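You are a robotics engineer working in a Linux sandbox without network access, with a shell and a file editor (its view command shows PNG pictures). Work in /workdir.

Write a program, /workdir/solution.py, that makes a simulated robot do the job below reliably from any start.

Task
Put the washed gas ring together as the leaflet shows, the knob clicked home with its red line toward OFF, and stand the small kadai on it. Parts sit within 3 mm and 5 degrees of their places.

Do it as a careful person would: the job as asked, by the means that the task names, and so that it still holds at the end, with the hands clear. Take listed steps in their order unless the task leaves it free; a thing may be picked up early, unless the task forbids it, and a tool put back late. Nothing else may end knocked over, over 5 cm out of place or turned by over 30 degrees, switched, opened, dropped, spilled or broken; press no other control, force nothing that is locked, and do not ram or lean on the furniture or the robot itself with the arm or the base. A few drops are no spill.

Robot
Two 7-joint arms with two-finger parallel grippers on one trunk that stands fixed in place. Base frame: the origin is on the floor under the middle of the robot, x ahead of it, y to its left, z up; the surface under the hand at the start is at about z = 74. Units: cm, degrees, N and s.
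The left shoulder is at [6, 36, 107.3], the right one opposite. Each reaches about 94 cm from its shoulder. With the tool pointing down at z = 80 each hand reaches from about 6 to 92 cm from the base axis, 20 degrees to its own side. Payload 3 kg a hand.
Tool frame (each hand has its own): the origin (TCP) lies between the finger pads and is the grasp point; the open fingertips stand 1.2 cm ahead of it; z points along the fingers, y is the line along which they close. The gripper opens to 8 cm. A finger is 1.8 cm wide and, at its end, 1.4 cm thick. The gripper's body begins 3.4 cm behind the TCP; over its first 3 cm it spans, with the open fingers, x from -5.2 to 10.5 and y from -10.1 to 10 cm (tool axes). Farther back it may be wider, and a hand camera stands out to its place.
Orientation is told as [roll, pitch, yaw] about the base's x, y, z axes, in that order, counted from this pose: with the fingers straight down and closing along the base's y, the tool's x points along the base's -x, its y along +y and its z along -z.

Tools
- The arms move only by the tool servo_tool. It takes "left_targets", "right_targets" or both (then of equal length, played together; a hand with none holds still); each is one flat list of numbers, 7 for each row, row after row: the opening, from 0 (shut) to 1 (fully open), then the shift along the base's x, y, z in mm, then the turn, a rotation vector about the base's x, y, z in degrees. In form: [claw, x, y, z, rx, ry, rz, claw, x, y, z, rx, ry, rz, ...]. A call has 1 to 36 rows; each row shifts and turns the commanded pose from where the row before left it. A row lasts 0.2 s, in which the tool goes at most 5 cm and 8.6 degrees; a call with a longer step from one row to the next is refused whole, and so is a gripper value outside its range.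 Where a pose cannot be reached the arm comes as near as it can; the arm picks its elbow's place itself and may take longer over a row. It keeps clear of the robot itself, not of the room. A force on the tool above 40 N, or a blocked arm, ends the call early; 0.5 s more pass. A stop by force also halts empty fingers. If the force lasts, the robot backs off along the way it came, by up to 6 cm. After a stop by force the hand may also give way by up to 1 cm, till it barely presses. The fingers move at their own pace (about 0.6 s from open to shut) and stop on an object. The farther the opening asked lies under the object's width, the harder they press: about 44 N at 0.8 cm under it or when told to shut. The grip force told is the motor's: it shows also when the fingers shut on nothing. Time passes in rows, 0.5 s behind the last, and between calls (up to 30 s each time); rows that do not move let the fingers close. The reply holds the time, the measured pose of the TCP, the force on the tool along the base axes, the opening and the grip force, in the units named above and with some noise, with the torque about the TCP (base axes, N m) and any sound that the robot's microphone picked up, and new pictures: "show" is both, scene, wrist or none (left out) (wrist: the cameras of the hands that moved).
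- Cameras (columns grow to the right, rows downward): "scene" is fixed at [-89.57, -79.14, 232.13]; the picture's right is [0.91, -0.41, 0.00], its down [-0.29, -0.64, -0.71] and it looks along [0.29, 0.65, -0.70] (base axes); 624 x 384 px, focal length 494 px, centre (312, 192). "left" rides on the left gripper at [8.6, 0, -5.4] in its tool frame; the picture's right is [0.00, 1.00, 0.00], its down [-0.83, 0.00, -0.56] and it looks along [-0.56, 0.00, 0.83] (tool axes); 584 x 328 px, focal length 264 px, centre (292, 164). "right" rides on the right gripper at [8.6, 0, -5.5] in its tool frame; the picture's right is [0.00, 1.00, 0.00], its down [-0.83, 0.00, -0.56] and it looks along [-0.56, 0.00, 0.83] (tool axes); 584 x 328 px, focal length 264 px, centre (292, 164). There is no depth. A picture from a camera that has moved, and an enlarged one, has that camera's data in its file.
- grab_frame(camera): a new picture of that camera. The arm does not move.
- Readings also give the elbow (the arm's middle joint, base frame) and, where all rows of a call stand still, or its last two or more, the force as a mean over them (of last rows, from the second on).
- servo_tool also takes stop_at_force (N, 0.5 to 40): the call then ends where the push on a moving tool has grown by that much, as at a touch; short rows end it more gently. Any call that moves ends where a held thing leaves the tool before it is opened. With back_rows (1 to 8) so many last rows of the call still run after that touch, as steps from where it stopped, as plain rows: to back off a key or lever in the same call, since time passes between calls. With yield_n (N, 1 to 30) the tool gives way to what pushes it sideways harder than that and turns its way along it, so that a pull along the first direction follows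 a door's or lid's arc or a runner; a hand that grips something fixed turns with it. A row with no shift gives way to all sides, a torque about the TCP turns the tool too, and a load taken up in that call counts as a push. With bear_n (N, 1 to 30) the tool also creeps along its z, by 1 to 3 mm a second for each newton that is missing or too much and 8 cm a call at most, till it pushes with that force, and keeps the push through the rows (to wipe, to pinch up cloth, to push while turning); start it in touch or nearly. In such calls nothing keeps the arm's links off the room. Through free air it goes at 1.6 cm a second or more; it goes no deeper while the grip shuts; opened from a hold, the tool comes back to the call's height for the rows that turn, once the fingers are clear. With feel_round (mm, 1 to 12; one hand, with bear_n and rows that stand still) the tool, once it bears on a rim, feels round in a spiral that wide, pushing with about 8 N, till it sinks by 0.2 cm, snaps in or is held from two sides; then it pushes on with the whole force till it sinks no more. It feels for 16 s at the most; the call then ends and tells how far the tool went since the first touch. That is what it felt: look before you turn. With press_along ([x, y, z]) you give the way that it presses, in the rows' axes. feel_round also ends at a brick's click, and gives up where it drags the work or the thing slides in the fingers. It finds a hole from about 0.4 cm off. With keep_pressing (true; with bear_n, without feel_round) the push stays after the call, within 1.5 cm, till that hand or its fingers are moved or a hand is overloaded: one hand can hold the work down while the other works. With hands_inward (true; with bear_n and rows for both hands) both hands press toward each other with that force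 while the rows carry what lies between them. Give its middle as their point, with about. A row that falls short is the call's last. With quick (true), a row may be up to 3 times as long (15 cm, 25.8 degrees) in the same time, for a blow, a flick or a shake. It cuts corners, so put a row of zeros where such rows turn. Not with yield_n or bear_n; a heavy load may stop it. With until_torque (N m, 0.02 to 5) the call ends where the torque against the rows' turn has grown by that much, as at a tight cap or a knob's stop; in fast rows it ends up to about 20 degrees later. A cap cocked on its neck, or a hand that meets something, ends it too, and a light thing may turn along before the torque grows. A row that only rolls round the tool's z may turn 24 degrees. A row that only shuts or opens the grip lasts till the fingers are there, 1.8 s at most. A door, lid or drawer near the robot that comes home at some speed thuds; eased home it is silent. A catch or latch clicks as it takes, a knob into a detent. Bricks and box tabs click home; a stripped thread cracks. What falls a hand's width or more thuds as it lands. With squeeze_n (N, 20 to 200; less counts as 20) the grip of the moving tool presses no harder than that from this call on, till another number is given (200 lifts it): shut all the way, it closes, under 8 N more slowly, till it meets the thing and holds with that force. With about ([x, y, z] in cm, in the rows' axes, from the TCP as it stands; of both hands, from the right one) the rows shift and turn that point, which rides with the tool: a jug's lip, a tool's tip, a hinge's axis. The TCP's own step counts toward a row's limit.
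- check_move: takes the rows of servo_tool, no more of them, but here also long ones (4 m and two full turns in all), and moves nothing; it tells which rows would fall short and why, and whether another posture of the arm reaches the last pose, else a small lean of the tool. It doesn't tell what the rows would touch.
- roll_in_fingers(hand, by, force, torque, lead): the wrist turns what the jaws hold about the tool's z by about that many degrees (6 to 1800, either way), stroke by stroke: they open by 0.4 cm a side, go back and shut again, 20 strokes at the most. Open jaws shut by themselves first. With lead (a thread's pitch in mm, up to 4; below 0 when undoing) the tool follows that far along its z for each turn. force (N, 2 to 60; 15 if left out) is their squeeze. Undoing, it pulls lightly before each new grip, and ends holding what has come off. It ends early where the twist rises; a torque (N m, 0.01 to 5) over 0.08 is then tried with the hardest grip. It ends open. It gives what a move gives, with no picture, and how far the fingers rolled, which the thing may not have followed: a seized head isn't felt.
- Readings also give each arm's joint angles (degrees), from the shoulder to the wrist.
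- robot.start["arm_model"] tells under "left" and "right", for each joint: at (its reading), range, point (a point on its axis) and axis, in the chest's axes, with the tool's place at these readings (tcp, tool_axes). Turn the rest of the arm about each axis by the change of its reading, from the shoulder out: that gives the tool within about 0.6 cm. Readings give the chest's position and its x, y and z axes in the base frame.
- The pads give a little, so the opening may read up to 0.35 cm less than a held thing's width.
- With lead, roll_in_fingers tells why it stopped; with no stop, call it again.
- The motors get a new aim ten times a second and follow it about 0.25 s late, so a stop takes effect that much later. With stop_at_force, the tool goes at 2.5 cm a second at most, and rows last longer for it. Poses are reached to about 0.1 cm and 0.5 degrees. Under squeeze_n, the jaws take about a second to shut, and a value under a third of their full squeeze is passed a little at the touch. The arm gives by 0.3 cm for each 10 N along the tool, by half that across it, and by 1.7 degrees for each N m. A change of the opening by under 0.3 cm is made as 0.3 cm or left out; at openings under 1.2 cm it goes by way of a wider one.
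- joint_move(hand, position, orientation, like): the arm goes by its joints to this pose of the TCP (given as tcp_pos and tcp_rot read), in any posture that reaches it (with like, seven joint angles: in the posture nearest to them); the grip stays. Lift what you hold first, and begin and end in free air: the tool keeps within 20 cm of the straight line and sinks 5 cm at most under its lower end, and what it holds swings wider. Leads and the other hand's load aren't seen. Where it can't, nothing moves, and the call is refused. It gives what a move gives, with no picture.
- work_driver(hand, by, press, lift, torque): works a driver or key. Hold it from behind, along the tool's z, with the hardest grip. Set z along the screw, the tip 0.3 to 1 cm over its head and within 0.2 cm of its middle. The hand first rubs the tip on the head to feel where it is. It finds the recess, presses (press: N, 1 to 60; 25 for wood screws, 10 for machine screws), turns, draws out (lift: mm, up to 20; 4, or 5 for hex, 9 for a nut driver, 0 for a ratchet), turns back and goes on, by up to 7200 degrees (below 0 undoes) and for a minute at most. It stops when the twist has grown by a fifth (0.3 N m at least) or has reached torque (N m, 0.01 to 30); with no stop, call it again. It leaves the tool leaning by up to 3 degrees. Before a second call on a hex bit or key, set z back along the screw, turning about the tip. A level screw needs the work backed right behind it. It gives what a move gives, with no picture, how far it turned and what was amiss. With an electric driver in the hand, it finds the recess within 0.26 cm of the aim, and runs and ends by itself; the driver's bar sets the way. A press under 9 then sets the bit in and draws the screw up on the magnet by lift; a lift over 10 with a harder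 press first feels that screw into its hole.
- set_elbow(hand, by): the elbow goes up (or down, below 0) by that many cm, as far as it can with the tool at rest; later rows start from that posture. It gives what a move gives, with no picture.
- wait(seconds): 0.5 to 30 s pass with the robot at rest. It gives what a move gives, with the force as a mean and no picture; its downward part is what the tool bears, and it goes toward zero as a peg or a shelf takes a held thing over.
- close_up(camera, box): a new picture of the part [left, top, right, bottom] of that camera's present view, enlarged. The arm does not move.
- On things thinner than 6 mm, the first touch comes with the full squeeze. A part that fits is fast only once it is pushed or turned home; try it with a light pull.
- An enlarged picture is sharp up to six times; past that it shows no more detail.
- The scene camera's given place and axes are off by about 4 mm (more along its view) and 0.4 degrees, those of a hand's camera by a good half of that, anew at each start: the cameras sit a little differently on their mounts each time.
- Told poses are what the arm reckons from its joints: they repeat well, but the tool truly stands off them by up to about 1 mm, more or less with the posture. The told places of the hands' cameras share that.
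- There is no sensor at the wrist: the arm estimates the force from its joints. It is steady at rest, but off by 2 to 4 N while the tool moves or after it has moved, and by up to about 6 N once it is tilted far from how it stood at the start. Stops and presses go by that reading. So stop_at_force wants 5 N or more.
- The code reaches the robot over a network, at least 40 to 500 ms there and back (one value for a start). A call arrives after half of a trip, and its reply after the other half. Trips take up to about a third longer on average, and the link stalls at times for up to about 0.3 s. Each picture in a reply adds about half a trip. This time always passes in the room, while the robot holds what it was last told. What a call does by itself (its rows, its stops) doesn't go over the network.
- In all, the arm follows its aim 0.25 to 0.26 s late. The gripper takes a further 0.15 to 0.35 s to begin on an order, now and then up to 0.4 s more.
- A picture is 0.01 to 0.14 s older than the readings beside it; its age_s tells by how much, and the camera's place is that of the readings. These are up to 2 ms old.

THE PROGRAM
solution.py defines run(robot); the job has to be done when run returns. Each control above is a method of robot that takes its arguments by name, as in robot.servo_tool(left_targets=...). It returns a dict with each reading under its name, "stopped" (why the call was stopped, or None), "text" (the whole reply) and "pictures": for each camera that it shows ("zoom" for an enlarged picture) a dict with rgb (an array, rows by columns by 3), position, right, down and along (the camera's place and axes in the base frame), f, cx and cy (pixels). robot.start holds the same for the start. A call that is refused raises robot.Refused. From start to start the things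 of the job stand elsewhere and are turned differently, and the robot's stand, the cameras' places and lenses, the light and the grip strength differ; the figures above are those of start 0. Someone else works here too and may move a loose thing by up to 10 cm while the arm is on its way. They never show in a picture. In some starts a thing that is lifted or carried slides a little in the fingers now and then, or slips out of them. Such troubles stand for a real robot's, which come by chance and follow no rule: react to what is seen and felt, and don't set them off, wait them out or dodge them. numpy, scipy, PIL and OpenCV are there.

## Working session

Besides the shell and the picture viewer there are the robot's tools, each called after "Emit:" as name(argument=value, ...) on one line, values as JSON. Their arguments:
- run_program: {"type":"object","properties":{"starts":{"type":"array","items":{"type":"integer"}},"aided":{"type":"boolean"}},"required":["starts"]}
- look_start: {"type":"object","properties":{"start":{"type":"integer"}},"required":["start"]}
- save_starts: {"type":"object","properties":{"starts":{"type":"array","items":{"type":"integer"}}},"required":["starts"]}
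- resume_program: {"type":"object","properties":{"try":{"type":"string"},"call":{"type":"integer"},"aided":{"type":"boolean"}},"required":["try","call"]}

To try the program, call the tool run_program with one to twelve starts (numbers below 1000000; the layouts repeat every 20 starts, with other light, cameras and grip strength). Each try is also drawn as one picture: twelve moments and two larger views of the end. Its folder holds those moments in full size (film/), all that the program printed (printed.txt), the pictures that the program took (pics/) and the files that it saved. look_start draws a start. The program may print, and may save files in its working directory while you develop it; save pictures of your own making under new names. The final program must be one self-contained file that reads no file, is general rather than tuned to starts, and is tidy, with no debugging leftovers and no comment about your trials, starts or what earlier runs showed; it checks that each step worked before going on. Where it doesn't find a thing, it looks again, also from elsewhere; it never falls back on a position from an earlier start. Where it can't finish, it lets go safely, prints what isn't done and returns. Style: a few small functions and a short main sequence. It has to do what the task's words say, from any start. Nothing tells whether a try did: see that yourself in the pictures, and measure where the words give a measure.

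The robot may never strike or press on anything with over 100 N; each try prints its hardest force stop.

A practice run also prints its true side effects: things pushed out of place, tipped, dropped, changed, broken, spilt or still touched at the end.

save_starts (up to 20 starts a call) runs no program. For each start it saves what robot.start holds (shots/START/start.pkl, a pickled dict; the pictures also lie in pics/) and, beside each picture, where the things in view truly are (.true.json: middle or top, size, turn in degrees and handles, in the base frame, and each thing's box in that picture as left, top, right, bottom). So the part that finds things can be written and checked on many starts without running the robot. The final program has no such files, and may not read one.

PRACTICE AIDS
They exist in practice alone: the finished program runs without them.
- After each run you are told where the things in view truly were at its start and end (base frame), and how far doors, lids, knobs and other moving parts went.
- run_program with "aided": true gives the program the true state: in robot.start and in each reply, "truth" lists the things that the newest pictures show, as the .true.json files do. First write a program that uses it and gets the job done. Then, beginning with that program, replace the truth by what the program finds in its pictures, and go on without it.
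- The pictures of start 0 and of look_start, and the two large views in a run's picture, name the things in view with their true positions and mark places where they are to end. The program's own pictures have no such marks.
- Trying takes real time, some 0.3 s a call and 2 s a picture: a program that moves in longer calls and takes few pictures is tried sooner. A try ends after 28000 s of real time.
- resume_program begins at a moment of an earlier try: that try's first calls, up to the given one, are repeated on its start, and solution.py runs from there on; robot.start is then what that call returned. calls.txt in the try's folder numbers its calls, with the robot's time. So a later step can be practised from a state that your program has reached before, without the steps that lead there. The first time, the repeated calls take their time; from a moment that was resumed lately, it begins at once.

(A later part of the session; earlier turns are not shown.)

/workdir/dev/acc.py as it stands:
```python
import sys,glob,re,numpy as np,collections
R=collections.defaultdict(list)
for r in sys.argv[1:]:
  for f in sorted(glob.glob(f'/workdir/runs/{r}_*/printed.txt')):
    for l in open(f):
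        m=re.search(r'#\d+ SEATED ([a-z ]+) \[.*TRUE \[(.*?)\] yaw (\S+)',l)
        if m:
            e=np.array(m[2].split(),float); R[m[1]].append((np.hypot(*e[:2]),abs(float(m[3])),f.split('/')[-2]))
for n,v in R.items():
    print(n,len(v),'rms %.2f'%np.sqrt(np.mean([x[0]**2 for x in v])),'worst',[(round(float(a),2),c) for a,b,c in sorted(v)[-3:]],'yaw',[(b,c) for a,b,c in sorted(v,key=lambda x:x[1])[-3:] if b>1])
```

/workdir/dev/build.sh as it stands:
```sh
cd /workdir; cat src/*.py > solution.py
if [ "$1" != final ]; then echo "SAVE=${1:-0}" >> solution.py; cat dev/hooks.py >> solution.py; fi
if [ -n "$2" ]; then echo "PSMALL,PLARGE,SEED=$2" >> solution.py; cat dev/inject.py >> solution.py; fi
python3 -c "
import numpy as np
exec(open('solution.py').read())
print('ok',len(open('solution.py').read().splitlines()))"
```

Emit:
run_program(starts=[11,7,13], aided=true)

```text
start 11: the program ran to its end; ended at 77 s after 51 calls; force stops 0; side effects: none; picture: runs/054_start11/film.png
truly, at the start (base frame, cm): single gas ring middle [45.5, 13.2, 78.2], turned 101.0 degrees; round drip tray middle [38.0, 49.9, 75.0], turned -93.0 degrees; grey burner base middle [42.5, -9.0, 75.5], turned -95.0 degrees; brass flame ring middle [35.0, -14.4, 75.0], turned -95.0 degrees; black burner top middle [41.5, -21.0, 75.1], turned -95.0 degrees; four prong pot rest middle [54.4, 40.3, 77.4], turned -93.0 degrees; small aluminium kadai middle [55.2, -18.9, 77.5], turned -95.0 degrees; black gas ring knob middle [34.6, -28.3, 75.6], turned 110.0 degrees; teal drying tray middle [47.2, -18.2, 74.6], turned -95.0 degrees; gas ring leaflet middle [78.0, 13.0, 87.3], turned -90.0 degrees; yellow napkin middle [66.1, -45.9, 74.6], its own corners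 [[58.7, -45.8, 74.1], [48.4, -55.4, 74.2], [67.1, -39.7, 74.2], [85.5, -39.3, 74.9]], 54% lying open; blue drying tray middle [47.0, 44.3, 74.6], turned -93.0 degrees
truly, at the end (base frame, cm): single gas ring middle [45.5, 13.2, 78.2], turned 101.0 degrees; round drip tray middle [38.0, 49.9, 75.0], turned -93.0 degrees; grey burner base middle [42.5, -9.0, 75.5], turned -95.0 degrees; brass flame ring middle [35.0, -14.4, 75.0], turned -95.0 degrees; black burner top middle [41.5, -21.0, 75.1], turned -95.0 degrees; four prong pot rest middle [54.4, 40.3, 77.4], turned -93.0 degrees; small aluminium kadai middle [55.2, -18.9, 77.5], turned -95.0 degrees; black gas ring knob middle [53.8, 22.4, 81.5], turned 100.0 degrees; blue drying tray middle [47.0, 44.3, 74.6], turned -93.0 degrees
 62.9 #43    ! servo_tool  snap
  62.9 #43    row [53.75 22.38 82.23] [-8.2  2.3 18.7] 2.74
  65.9 #45    open 4.2 w 4.23 F [-0.4 -0.1 -0.1]
  69.3 #49    see l o008 knob score 0.56 vis 0.72 [53.73 22.37 80.30 | -0.0 0.0 -79.2]  err [-0.07 -0.03 -0.  ] yaw 0.8 truetilt 0
  69.3 #49 SEATED knob [0.02 -0.01 0.01 | -0.0 0.0 0.5] TRUE [0.05 0.1  0.  ] yaw -1 tilt 0
  76.9 #51 END cpu 6

start 7: the program ran to its end; ended at 83 s after 54 calls; force stops 0; side effects: none; picture: runs/054_start7/film.png
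truly, at the start (base frame, cm): single gas ring middle [66.5, 8.0, 78.2], turned -101.0 degrees; round drip tray middle [54.3, 47.4, 75.0], turned -90.0 degrees; grey burner base middle [56.5, -13.2, 75.5], turned -90.0 degrees; brass flame ring middle [49.5, -19.2, 75.0], turned -90.0 degrees; black burner top middle [56.5, -25.2, 75.1], turned -90.0 degrees; four prong pot rest middle [71.0, 38.6, 77.4], turned -90.0 degrees; small aluminium kadai middle [70.0, -22.0, 77.5], turned -90.0 degrees; black gas ring knob middle [60.4, -38.8, 75.2], turned 173.0 degrees; teal drying tray middle [62.0, -22.0, 74.6], turned -90.0 degrees; gas ring leaflet middle [93.0, 8.0, 87.3], turned -90.0 degrees; yellow napkin middle [81.1, -50.9, 74.6], its own corners [[73.7, -50.8, 74.1], [63.4, -60.4, 74.2], [82.1, -44.7, 74.2], [100.5, -44.3, 74.9]], 54% lying open
truly, at the end (base frame, cm): single gas ring middle [66.5, 8.0, 78.2], turned -101.0 degrees; round drip tray middle [54.3, 47.4, 75.0], turned -90.0 degrees; grey burner base middle [56.5, -13.2, 75.5], turned -90.0 degrees; brass flame ring middle [49.5, -19.2, 75.0], turned -90.0 degrees; black burner top middle [56.5, -25.2, 75.1], turned -90.0 degrees; four prong pot rest middle [71.0, 38.6, 77.4], turned -90.0 degrees; small aluminium kadai middle [70.0, -22.0, 77.5], turned -90.0 degrees; black gas ring knob middle [55.4, 2.5, 81.5], turned -100.0 degrees
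 
  66.1 #46    ! servo_tool  snap
  66.1 #46    row [55.44  2.53 82.29] [-5.9 -5.8 17.6] 2.74
  69.6 #48    open 4.2 w 4.25 F [-0.3 -0.5  1.8]
  73.2 #52    see r o009 knob score 0.60 vis 0.73 [55.40 2.55 80.31 | -0.0 0.0 79.9]  err [0.   0.05 0.01] yaw -0.1 truetilt 0
  73.2 #52 SEATED knob [0.01 0.02 0.01 | -0.0 0.0 0.5] TRUE [-0.02  0.05  0.  ] yaw 1 tilt 0
  82.8 #54 END cpu 6

start 13: the program ran to its end; ended at 85 s after 58 calls; force stops 0; side effects: none; picture: runs/054_start13/film.png
truly, at the start (base frame, cm): single gas ring middle [56.1, 27.8, 78.2], turned -85.0 degrees; round drip tray middle [41.8, 62.4, 75.0], turned -86.0 degrees; grey burner base middle [47.1, 6.5, 75.5], turned -91.0 degrees; brass flame ring middle [40.0, 0.6, 75.0], turned -91.0 degrees; black burner top middle [46.9, -5.5, 75.1], turned -91.0 degrees; four prong pot rest middle [59.2, 54.9, 77.4], turned -86.0 degrees; small aluminium kadai middle [60.4, -2.6, 77.5], turned -91.0 degrees; black gas ring knob middle [37.9, -13.4, 75.6], turned 179.0 degrees; teal drying tray middle [52.4, -2.4, 74.6], turned -91.0 degrees; yellow napkin middle [71.1, -31.0, 74.6], its own corners [[63.6, -30.8, 74.1], [53.4, -40.4, 74.2], [72.1, -24.8, 74.2], [90.5, -24.3, 74.9]], 54% lying open; blue drying tray middle [51.4, 57.9, 74.6], turned -86.0 degrees; gas ring leaflet middle [82.9, 31.3, 87.3], turned -88.0 degrees
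truly, at the end (base frame, cm): single gas ring middle [56.1, 27.8, 78.2], turned -85.0 degrees; round drip tray middle [41.8, 62.4, 75.0], turned -86.0 degrees; grey burner base middle [47.1, 6.5, 75.5], turned -91.0 degrees; brass flame ring middle [40.0, 0.6, 75.0], turned -91.0 degrees; black burner top middle [46.9, -5.5, 75.1], turned -91.0 degrees; four prong pot rest middle [59.2, 54.9, 77.4], turned -86.0 degrees; small aluminium kadai middle [60.4, -2.6, 77.5], turned -91.0 degrees; black gas ring knob middle [47.0, 19.5, 81.5], turned -84.0 degrees; blue drying tray middle [51.4, 57.9, 74.6], turned -86.0 degrees
9.2 #50    ! servo_tool  snap
  69.2 #50    row [46.95 19.52 82.56] [-5.9 -8.5 20.8] 2.73
  72.4 #52    open 4.2 w 4.22 F [-0.8  0.1  2. ]
  76.0 #56    see r o009 knob score 0.58 vis 0.73 [47.00 19.46 80.25 | -0.0 0.0 95.4]  err [-0.   -0.04 -0.05] yaw -0.6 truetilt 0
  76.0 #56 SEATED knob [0.02 0.01 -0.03 | -0.0 0.0 0.3] TRUE [ 0.02 -0.01  0.  ] yaw 1 tilt 0
  85.2 #58 END cpu 7
```

```bash
cd /workdir; for s in 11 7 13; do sed -n '/SPINDLE/,$p' runs/054_start$s/printed.txt | grep -E "^ +[0-9.]+ #" | grep -v "! servo_tool stopped" | cut -c1-150 | head -24; echo; done
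```

```text
  42.0 #27    SPINDLE o006 [53.74 22.39] [ 0.05 -0.04]
  44.3 #30    see l o007 knob score 0.50 vis 0.55 [53.71 22.39 83.48 | -0.3 0.2 -79.4]  err [0.01 0.09 0.08] yaw -0.4 truetilt 1
  44.3 #30 OFFSET [ 0.41 -0.09] target [53.68 22.34 82.19]
  48.6 #32    feel off [0.03 0.01 0.27] F [ 1.1 -1.4 -0.2]
  52.3 #35    feel off [0.03 0.01 0.97] F [ 1.6 -0.2  1.5]
  57.4 #36    FEELROUND [53.75 22.39 82.34] [-1.  -0.2 -0.6] t: 57.4
  62.9 #43    ! servo_tool  snap
  62.9 #43    row [53.75 22.38 82.23] [-8.2  2.3 18.7] 2.74
  65.9 #45    open 4.2 w 4.23 F [-0.4 -0.1 -0.1]
  69.3 #49    see l o008 knob score 0.56 vis 0.72 [53.73 22.37 80.30 | -0.0 0.0 -79.2]  err [-0.07 -0.03 -0.  ] yaw 0.8 truetilt 0
  69.3 #49 SEATED knob [0.02 -0.01 0.01 | -0.0 0.0 0.5] TRUE [0.05 0.1  0.  ] yaw -1 tilt 0
  76.9 #51 END cpu 6

  42.6 #30    SPINDLE o007 [55.42  2.53] [-0.03  0.03]
  45.6 #33    see r o008 knob score 0.56 vis 0.55 [55.41 2.49 83.55 | 0.7 -0.1 79.7]  err [ 0.01 -0.01  0.05] yaw -0.3 truetilt 1
  45.6 #33 OFFSET [-0.42  0.03] target [55.44  2.5  82.28]
  50.1 #35    feel off [0.   0.04 0.25] F [-0.5 -1.   6.5]
  54.0 #38    feel off [0.02 0.07 0.95] F [ 0.3 -0.2  1.6]
  59.8 #39    FEELROUND [55.43  2.58 82.44] [ 0.2 -1.2  3.5] t: 59.8
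  66.1 #46    ! servo_tool  snap
  66.1 #46    row [55.44  2.53 82.29] [-5.9 -5.8 17.6] 2.74
  69.6 #48    open 4.2 w 4.25 F [-0.3 -0.5  1.8]
  73.2 #52    see r o009 knob score 0.60 vis 0.73 [55.40 2.55 80.31 | -0.0 0.0 79.9]  err [0.   0.05 0.01] yaw -0.1 truetilt 0
  73.2 #52 SEATED knob [0.01 0.02 0.01 | -0.0 0.0 0.5] TRUE [-0.02  0.05  0.  ] yaw 1 tilt 0
  82.8 #54 END cpu 6

  44.0 #33    SPINDLE o007 [47.01 19.44] [ 0.02 -0.03]
  46.9 #36    see r o008 knob score 0.57 vis 0.59 [46.98 19.43 83.46 | 0.2 -0.1 95.0]  err [-0.02 -0.07 -0.04] yaw -1.0 truetilt 1
  46.9 #36 OFFSET [0.4  0.13] target [46.97 19.51 82.56]
  51.4 #38    feel off [-0.03  0.11  0.24] F [-0.9 -2.4  5.4]
  55.5 #41    feel off [-0.03  0.13  0.94] F [-0.6 -0.2  1.7]
  62.3 #42    FEELROUND [46.94 19.54 82.67] [-1.3 -0.3  4.1] t: 62.3
  69.2 #50    ! servo_tool  snap
  69.2 #50    row [46.95 19.52 82.56] [-5.9 -8.5 20.8] 2.73
  72.4 #52    open 4.2 w 4.22 F [-0.8  0.1  2. ]
  76.0 #56    see r o009 knob score 0.58 vis 0.73 [47.00 19.46 80.25 | -0.0 0.0 95.4]  err [-0.   -0.04 -0.05] yaw -0.6 truetilt 0
  76.0 #56 SEATED knob [0.02 0.01 -0.03 | -0.0 0.0 0.3] TRUE [ 0.02 -0.01  0.  ] yaw 1 tilt 0
  85.2 #58 END cpu 7
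```

```bash
cd /workdir; sh dev/build.sh 0
```

```text
ok 1323
```

Emit:
run_program(starts=[1309,1311,1301,1304,29,54], aided=true)

```text
start 1309: the program ran to its end; ended at 309 s after 226 calls; force stops 0; side effects: none; picture: runs/055_start1309/film.png
truly, at the start (base frame, cm): single gas ring middle [57.3, 18.4, 78.2], turned -176.0 degrees; round drip tray middle [42.9, 58.6, 75.0], turned -97.0 degrees; grey burner base middle [46.5, -3.2, 75.5], turned -90.0 degrees; brass flame ring middle [38.5, -7.9, 75.0], turned -170.0 degrees; black burner top middle [46.5, -15.2, 75.1], turned -90.0 degrees; four prong pot rest middle [58.5, 47.9, 77.4], turned -97.0 degrees; small aluminium kadai middle [60.0, -12.0, 77.5], turned -90.0 degrees; black gas ring knob middle [37.0, -20.6, 75.6], turned -50.0 degrees; teal drying tray middle [52.0, -12.0, 74.6], turned -90.0 degrees; yellow napkin middle [71.1, -40.9, 74.6], its own corners [[63.7, -40.8, 74.1], [53.4, -50.4, 74.2], [72.1, -34.7, 74.2], [90.5, -34.3, 74.9]], 54% lying open; gas ring leaflet middle [81.2, 9.3, 87.3], turned -90.0 degrees
truly, at the end (base frame, cm): single gas ring middle [57.3, 18.4, 78.2], turned -176.0 degrees; round drip tray middle [57.4, 15.6, 80.6], turned -92.0 degrees; grey burner base middle [57.4, 15.7, 82.3], turned -83.0 degrees; black burner top middle [57.5, 15.7, 84.2], turned -87.0 degrees; four prong pot rest middle [57.5, 15.8, 83.0], turned -86.0 degrees; small aluminium kadai middle [57.3, 15.6, 89.1], turned 3.0 degrees; black gas ring knob middle [49.2, 27.7, 81.5], turned -176.0 degrees; blue drying tray middle [51.4, 52.4, 74.6], turned -97.0 degrees
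9.7 #222    see l o050 kadai score 0.64 vis 0.52 [57.35 15.65 85.94 | -0.0 -0.0 92.8]  err [ 0.05  0.05 -0.06] yaw -0.2 truetilt 0
 302.6 #225    see l o051 kadai score 0.63 vis 0.80 [57.31 15.65 85.90 | 0.0 -0.0 93.1]  err [ 0.01  0.05 -0.1 ] yaw 0.1 truetilt 0
 302.6 #225 SEATED kadai [-0.04 0.10 -0.08 | 0.0 -0.0 -0.5] TRUE [ 0.   -0.21  0.  ] yaw -1 tilt 0
 308.9 #226 END cpu 27

start 1311: the program ran to its end; ended at 328 s after 235 calls; force stops 0; side effects: none; picture: runs/055_start1311/film.png
truly, at the start (base frame, cm): single gas ring middle [45.5, 13.2, 78.2], turned 100.0 degrees; round drip tray middle [38.0, 49.9, 75.0], turned -93.0 degrees; grey burner base middle [42.5, -9.0, 75.5], turned -95.0 degrees; brass flame ring middle [35.0, -14.4, 75.0], turned -95.0 degrees; black burner top middle [41.5, -21.0, 75.1], turned -95.0 degrees; four prong pot rest middle [54.4, 40.3, 77.4], turned -93.0 degrees; small aluminium kadai middle [55.2, -18.9, 77.5], turned -95.0 degrees; black gas ring knob middle [34.6, -28.3, 75.6], turned 110.0 degrees; gas ring leaflet middle [78.0, 13.0, 87.3], turned -90.0 degrees; teal drying tray middle [47.2, -18.3, 74.6], turned -95.0 degrees; yellow napkin middle [66.1, -46.0, 74.6], its own corners [[58.6, -45.8, 74.1], [48.4, -55.4, 74.2], [67.1, -39.8, 74.2], [85.5, -39.3, 74.9]], 54% lying open; blue drying tray middle [47.0, 44.3, 74.6], turned -93.0 degrees
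truly, at the end (base frame, cm): single gas ring middle [45.5, 13.2, 78.2], turned 101.0 degrees; round drip tray middle [42.6, 12.7, 80.6], turned -111.0 degrees; four prong pot rest middle [42.7, 12.7, 83.0], turned -80.0 degrees; small aluminium kadai middle [42.8, 12.7, 89.1], turned -79.0 degrees; blue drying tray middle [47.0, 44.2, 74.6], turned -93.0 degrees

 319.2 #231    see l o050 kadai score 0.65 vis 0.49 [42.81 12.65 86.04 | 0.0 -0.0 10.8]  err [ 0.01 -0.05  0.04] yaw -0.2 truetilt 0
 322.3 #234    see l o051 kadai score 0.60 vis 0.80 [42.76 12.63 86.01 | 0.0 0.0 11.0]  err [-0.04 -0.07  0.01] yaw -0.0 truetilt 0
 322.3 #234 SEATED kadai [-0.04 -0.05 0.02 | 0.0 0.0 0.3] TRUE [-0.04 -0.03  0.  ] yaw 0 tilt 0
 328.0 #235 END cpu 27

start 1301: the program ran to its end; ended at 293 s after 230 calls; force stops 0; side effects: none; picture: runs/055_start1301/film.png
truly, at the start (base frame, cm): single gas ring middle [52.9, 17.3, 78.2], turned 92.0 degrees; round drip tray middle [35.8, 53.9, 75.0], turned -91.0 degrees; grey burner base middle [40.6, -2.6, 75.5], turned 111.0 degrees; brass flame ring middle [34.9, -10.8, 75.0], turned -88.0 degrees; black burner top middle [42.1, -16.5, 75.1], turned -88.0 degrees; four prong pot rest middle [52.5, 44.9, 77.4], turned -91.0 degrees; small aluminium kadai middle [55.9, -9.5, 77.5], turned -90.0 degrees; black gas ring knob middle [37.2, -25.1, 75.6], turned -12.0 degrees; teal drying tray middle [47.5, -13.1, 74.6], turned -88.0 degrees; gas ring leaflet middle [78.0, 18.0, 87.3], turned -90.0 degrees; blue drying tray middle [44.9, 48.6, 74.6], turned -91.0 degrees; yellow napkin middle [66.1, -40.9, 74.6], its own corners [[58.7, -40.8, 74.1], [48.4, -50.4, 74.2], [67.1, -34.7, 74.2], [85.5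, -34.3, 74.9]], 54% lying open
truly, at the end (base frame, cm): single gas ring middle [52.9, 17.3, 78.2], turned 92.0 degrees; round drip tray middle [50.0, 17.2, 80.6], turned -90.0 degrees; grey burner base middle [50.0, 17.2, 82.3], turned 117.0 degrees; brass flame ring middle [50.1, 17.2, 83.5], turned -87.0 degrees; black burner top middle [50.0, 17.2, 84.2], turned -82.0 degrees; four prong pot rest middle [49.9, 17.2, 83.0], turned -88.0 degrees; small aluminium kadai middle [50.0, 17.2, 89.1], turned -87.0 degrees; blue drying tray middle [44.9, 48.6, 74.6], turned -91.0 degrees
0.4]
 285.4 #226    see l o050 kadai score 0.60 vis 0.52 [49.96 17.24 86.06 | 0.0 -0.0 1.7]  err [-0.04  0.04  0.06] yaw -1.3 truetilt 0
 288.2 #229    see l o051 kadai score 0.61 vis 0.83 [49.96 17.26 86.02 | 0.0 0.0 3.1]  err [-0.04  0.06  0.02] yaw 0.1 truetilt 0
 288.2 #229 SEATED kadai [-0.05 0.07 0.03 | 0.0 0.0 0.2] TRUE [ 0.11 -0.01  0.  ] yaw 1 tilt 0
 293.4 #230 END cpu 26

start 1304: the program ran to its end; ended at 393 s after 241 calls; force stops 0; side effects: none; picture: runs/055_start1304/film.png
truly, at the start (base frame, cm): single gas ring middle [46.1, 12.5, 78.2], turned -82.0 degrees; round drip tray middle [38.7, 48.8, 75.0], turned -92.0 degrees; grey burner base middle [42.1, -12.9, 75.5], turned 88.0 degrees; black burner top middle [41.5, -20.2, 75.1], turned -90.0 degrees; four prong pot rest middle [55.1, 39.3, 77.4], turned -92.0 degrees; small aluminium kadai middle [55.0, -17.0, 77.5], turned -90.0 degrees; black gas ring knob middle [33.1, -34.5, 75.2], turned 98.0 degrees; teal drying tray middle [47.0, -17.0, 74.6], turned -90.0 degrees; gas ring leaflet middle [78.3, 11.8, 87.3], turned -89.0 degrees; yellow napkin middle [66.1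, -45.9, 74.6], its own corners [[58.7, -45.8, 74.1], [48.4, -55.4, 74.2], [67.1, -39.7, 74.2], [85.5, -39.3, 74.9]], 54% lying open; blue drying tray middle [47.6, 43.2, 74.6], turned -92.0 degrees
truly, at the end (base frame, cm): single gas ring middle [46.1, 12.5, 78.2], turned -82.0 degrees; round drip tray middle [48.8, 13.0, 80.6], turned -85.0 degrees; grey burner base middle [48.9, 12.9, 82.3], turned 93.0 degrees; brass flame ring middle [48.9, 12.9, 83.5], turned -81.0 degrees; black burner top middle [48.9, 12.9, 84.2], turned -82.0 degrees; four prong pot rest middle [49.0, 12.9, 83.0], turned -82.0 degrees; small aluminium kadai middle [48.9, 13.0, 89.1], turned -82.0 degrees; blue drying tray middle [47.6, 43.2, 74.6], turned -92.0 degrees
.3 1.3]
 381.3 #237    see r o052 kadai score 0.62 vis 0.50 [48.83 13.01 86.00 | -0.0 -0.0 8.7]  err [-0.07  0.01 -0.  ] yaw 0.7 truetilt 0
 385.1 #240    see r o053 kadai score 0.56 vis 0.80 [48.75 12.96 85.98 | 0.0 0.0 8.7]  err [-0.15 -0.04 -0.02] yaw 0.7 truetilt 0
 385.1 #240 SEATED kadai [-0.10 0.02 0.01 | 0.0 0.0 0.7] TRUE [0.05 0.1  0.  ] yaw 0 tilt 0
 393.0 #241 END cpu 29

start 29: the program ran to its end; ended at 432 s after 263 calls; force stops 0; side effects: none; picture: runs/055_start29/film.png
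truly, at the start (base frame, cm): single gas ring middle [57.3, 18.4, 78.2], turned -176.0 degrees; round drip tray middle [42.9, 58.6, 75.0], turned -97.0 degrees; grey burner base middle [46.5, -3.2, 75.5], turned -90.0 degrees; brass flame ring middle [38.5, -7.9, 75.0], turned -170.0 degrees; black burner top middle [46.5, -15.2, 75.1], turned -90.0 degrees; four prong pot rest middle [58.5, 47.9, 77.4], turned -97.0 degrees; small aluminium kadai middle [60.0, -12.0, 77.5], turned -90.0 degrees; black gas ring knob middle [37.0, -20.6, 75.6], turned -50.0 degrees; teal drying tray middle [52.0, -12.0, 74.6], turned -90.0 degrees; yellow napkin middle [71.1, -40.9, 74.6], its own corners [[63.7, -40.8, 74.1], [53.4, -50.4, 74.2], [72.1, -34.7, 74.2], [90.5, -34.3, 74.9]], 54% lying open; gas ring leaflet middle [81.2, 9.3, 87.3], turned -90.0 degrees
truly, at the end (base frame, cm): single gas ring middle [57.3, 18.4, 78.2], turned -176.0 degrees; round drip tray middle [57.6, 15.6, 80.6], turned -88.0 degrees; four prong pot rest middle [57.5, 15.7, 83.0], turned -86.0 degrees; small aluminium kadai middle [57.5, 15.7, 89.1], turned 3.0 degrees; black gas ring knob middle [49.2, 27.7, 81.5], turned -177.0 degrees; blue drying tray middle [51.4, 52.4, 74.6], turned -97.0 degrees
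2.3 #259    see l o056 kadai score 0.65 vis 0.49 [57.44 15.66 86.04 | -0.0 -0.0 93.7]  err [-0.06 -0.04  0.04] yaw 0.7 truetilt 0
 425.6 #262    see l o057 kadai score 0.63 vis 0.79 [57.46 15.67 86.07 | -0.0 -0.0 92.7]  err [-0.04 -0.03  0.07] yaw -0.3 truetilt 0
 425.6 #262 SEATED kadai [0.03 0.04 0.08 | -0.0 -0.0 -1.2] TRUE [-0.08  0.    0.  ] yaw -1 tilt 0
 432.3 #263 END cpu 42

start 54: the program ran to its end; ended at 405 s after 269 calls; force stops 0; side effects: none; picture: runs/055_start54/film.png
truly, at the start (base frame, cm): single gas ring middle [43.6, 8.5, 78.2], turned -88.0 degrees; round drip tray middle [37.4, 43.7, 75.0], turned -90.0 degrees; grey burner base middle [42.0, -11.9, 75.5], turned -88.0 degrees; brass flame ring middle [35.3, -18.2, 75.0], turned -88.0 degrees; black burner top middle [42.5, -23.9, 75.1], turned -88.0 degrees; four prong pot rest middle [54.2, 34.9, 77.4], turned -90.0 degrees; small aluminium kadai middle [55.9, -20.1, 77.5], turned -88.0 degrees; black gas ring knob middle [37.1, -39.3, 75.2], turned 36.0 degrees; gas ring leaflet middle [77.9, 13.0, 87.3], turned -90.0 degrees; teal drying tray middle [47.9, -20.5, 74.6], turned -88.0 degrees; blue drying tray middle [46.6, 38.5, 74.6], turned -90.0 degrees
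truly, at the end (base frame, cm): single gas ring middle [43.6, 8.5, 78.2], turned -88.0 degrees; round drip tray middle [46.4, 8.6, 80.6], turned -91.0 degrees; grey burner base middle [46.4, 8.6, 82.3], turned -86.0 degrees; brass flame ring middle [46.4, 8.6, 83.5], turned -86.0 degrees; black burner top middle [46.3, 8.6, 84.2], turned -80.0 degrees; four prong pot rest middle [46.4, 8.6, 83.0], turned -88.0 degrees; small aluminium kadai middle [46.5, 8.7, 89.1], turned -87.0 degrees; black gas ring knob middle [34.1, 0.6, 81.5], turned -89.0 degrees; blue drying tray middle [46.6, 38.5, 74.6], turned -90.0 degrees
 0.   1.5]
 394.1 #265    see r o056 kadai score 0.62 vis 0.70 [46.45 8.73 85.99 | 0.0 0.0 5.7]  err [-0.05  0.03 -0.01] yaw 2.7 truetilt 0
 397.2 #268    see r o057 kadai score 0.57 vis 0.79 [46.38 8.77 86.15 | 0.0 0.0 3.0]  err [-0.12  0.07  0.15] yaw -0.0 truetilt 0
 397.2 #268 SEATED kadai [-0.04 0.18 0.17 | 0.0 0.0 1.1] TRUE [0.12 0.09 0.  ] yaw 1 tilt 0
 404.5 #269 END cpu 42
```

```bash
cd /workdir; grep -E "SPINDLE|FEELROUND|SETBACK|NOT SEATED|SEATED knob|snap" runs/055_*/printed.txt | cut -d/ -f2- | cut -c1-150; python3 dev/acc.py 055; python3 - <<'E'
from PIL import Image
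import glob
fs=sorted(glob.glob('/workdir/runs/055_*/o*spindle.jpg'))[:6]
M=Image.new('RGB',(3*438,2*246))
for k,f in enumerate(fs): M.paste(Image.open(f).resize((438,246)),((k%3)*438,(k//3)*246))
M.save('/workdir/dev/m1.png')
E
```

```text
055_start1301/printed.txt: 224.9 #176    SPINDLE o041 [62.36 25.18] [-0.07  0.04]
055_start1301/printed.txt: 241.0 #192    ! servo_tool  snap
055_start1301/printed.txt: 247.4 #198 SEATED knob [0.01 -0.04 -0.01 | -0.0 -0.0 1.0] TRUE [-0.07 -0.13  0.  ] yaw 1 tilt 0
055_start1304/printed.txt: 310.7 #190    SPINDLE o043 [37.37  3.79] [-0.07  0.08]
055_start1304/printed.txt: 328.9 #203    ! servo_tool  snap
055_start1304/printed.txt: 335.9 #209 SEATED knob [0.04 -0.01 0.04 | -0.0 -0.0 -0.6] TRUE [0.1  0.03 0.  ] yaw -1 tilt 0
055_start1309/printed.txt: 237.8 #175    SPINDLE o041 [49.13 27.77] [-0.    0.12]
055_start1309/printed.txt: 252.5 #188    ! servo_tool  snap
055_start1309/printed.txt: 259.1 #194 SEATED knob [0.02 -0.05 -0.01 | -0.0 0.0 -0.9] TRUE [0.07 0.04 0.  ] yaw 0 tilt 0
055_start1311/printed.txt: 255.3 #181    SPINDLE o041 [53.91 22.52] [0.06 0.23]
055_start1311/printed.txt: 273.1 #197    ! servo_tool  snap
055_start1311/printed.txt: 279.9 #203 SEATED knob [0.11 -0.06 0.05 | 0.0 -0.0 0.0] TRUE [0.05 0.1  0.  ] yaw -1 tilt 0
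055_start29/printed.txt:  86.8 #52 SETBACK the part has slipped out of the fingers [52.71, 7.25, 88.86]
055_start29/printed.txt: 354.8 #213    SPINDLE o047 [49.18 27.74] [0.05 0.08]
055_start29/printed.txt: 371.1 #225    ! servo_tool  snap
055_start29/printed.txt: 377.8 #231 SEATED knob [-0.00 -0.02 0.05 | -0.0 0.0 -1.4] TRUE [0.07 0.04 0.  ] yaw -1 tilt 0
055_start54/printed.txt: 158.0 #108 SETBACK the part has slipped out of the fingers [42.49, -23.81, 78.0]
055_start54/printed.txt: 332.6 #217    SPINDLE o047 [34.14  0.68] [0.07 0.01]
055_start54/printed.txt: 348.3 #231    ! servo_tool  snap
055_start54/printed.txt: 354.3 #237 SEATED knob [-0.04 -0.00 -0.04 | -0.0 0.0 -1.3] TRUE [-0.06 -0.03  0.  ] yaw -1 tilt 0
drip tray 6 rms 0.11 worst [(0.11, '055_start1309'), (0.12, '055_start1304'), (0.15, '055_start1311')] yaw []
burner base 6 rms 0.08 worst [(0.05, '055_start1311'), (0.11, '055_start1301'), (0.13, '055_start1309')] yaw []
flame ring 6 rms 0.06 worst [(0.02, '055_start29'), (0.07, '055_start1311'), (0.11, '055_start1304')] yaw []
burner top 6 rms 0.07 worst [(0.08, '055_start1309'), (0.09, '055_start54'), (0.11, '055_start1301')] yaw []
pot rest 6 rms 0.13 worst [(0.14, '055_start1304'), (0.18, '055_start1309'), (0.21, '055_start1301')] yaw []
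knob 6 rms 0.10 worst [(0.1, '055_start1304'), (0.11, '055_start1311'), (0.15, '055_start1301')] yaw []
kadai 6 rms 0.13 worst [(0.11, '055_start1304'), (0.15, '055_start54'), (0.21, '055_start1309')] yaw []
```

View /workdir/dev/m1.png

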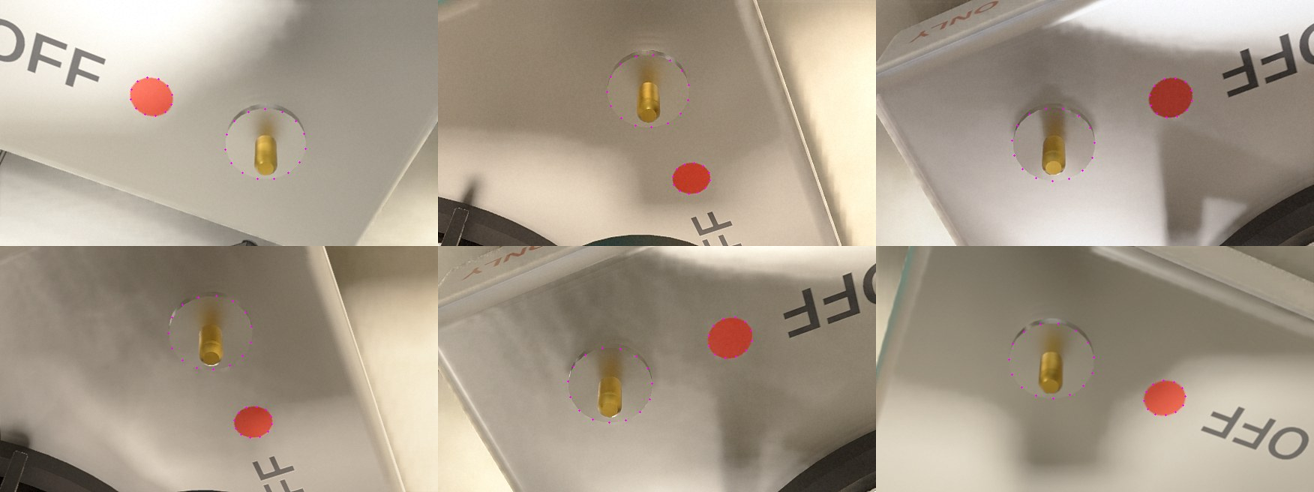

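```bash
cd /workdir; sh dev/build.sh final; cp solution.py final_v56.py; md5sum solution.py; awk 'length>120' solution.py | wc -l; grep -nE "truth|open\(|pickle|SAVE|OFFSET" solution.py; diff final_v50.py final_v56.py
```

```text
ok 1213
7d6f7bc4b8c9bd435ba773a9b55ea121  solution.py
0
215a216
> DOT, WASHER = rings((0.555, 0.03)), rings((1.1, 0.29), at=SPINDLE)
219,220c220,221
<     rings((0.555, 0.03)),
<     np.vstack([rings((2.3, 0), (2.08, 1.22), (0.646, 2.42), (0.646, 2.42), at=BURNER), rings((1.1, 0.29), at=SPINDLE)]),
---
>     DOT,
>     np.vstack([rings((2.3, 0), (2.08, 1.22), (0.646, 2.42), (0.646, 2.42), at=BURNER), WASHER]),
773a775,783
>     def find_spindle(self, hand, picture):
>         """Corrects the stove's place by the marks round its spindle alone, which are true enough for a close fit."""
>         stove = self.places[self.stove]
>         edges = picture.visible(np.vstack([DOT, WASHER]), self.stove, stove, self.others(self.stove))
>         if len(edges) > 10:
>             views = [(hand.close_up(picture, apply(stove, edges[:, 0])), edges)]
>             places = shifted(stove, grid(span(0.9, 0.03), span(0.9, 0.03)))
>             self.places[self.stove] = fit(views, places[agreement(views, places).argmax()], SHIFTED)
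> 
776,778c786
<         stove = self.find_again(hand, picture, self.stove, LEVEL)
<         edges = picture.visible(STOVE.sharp, self.stove, stove, self.others(self.stove))
<         burner = stove @ pose(*BURNER)
---
>         burner = self.find_again(hand, picture, self.stove, LEVEL) @ pose(*BURNER)
780,782c788,790
<         if step.press and len(edges) > 10:      # for a close fit only the stove's own edges are true enough
<             self.places[self.stove] = fit([(hand.close_up(picture, apply(stove, edges[:, 0])), edges)], stove, SHIFTED)
<         elif step.part.radius > 8:              # nothing guides these, and the burner showed best while it was bare
---
>         if step.part is KNOB:
>             self.find_spindle(hand, picture)
>         elif step.part.radius > 8:      # nothing guides these, and the burner showed best while it was bare
1068,1070c1076,1082
<     if step.press:
<         return all(hand.feel(raised(target, z), 0.2, short=0.4) for z in (2, 1, 0.3)) and press_home(hand, step.press)
<     return all(hand.feel(raised(target, z), 0.2, short=0.35) for z in (2, 1, -0.05))
---
>     if not step.press:
>         return all(hand.feel(raised(target, z), 0.2, short=0.35) for z in (2, 1, -0.05))
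>     if not all(hand.feel(raised(target, z), 0.2, short=0.4) for z in (2, 1)):
>         return False
>     if not hand.feel(raised(target, 0.3), 0.2, short=0.4):      # it stands on the tip of its spindle
>         hand.play([[hand.opening / 8, 0, 0, 0, 0, 0, 0]], bear_n=8, feel_round=4)
>     return hand.pose[2, 3] - target[2, 3] < 0.7 and press_home(hand, step.press)
```

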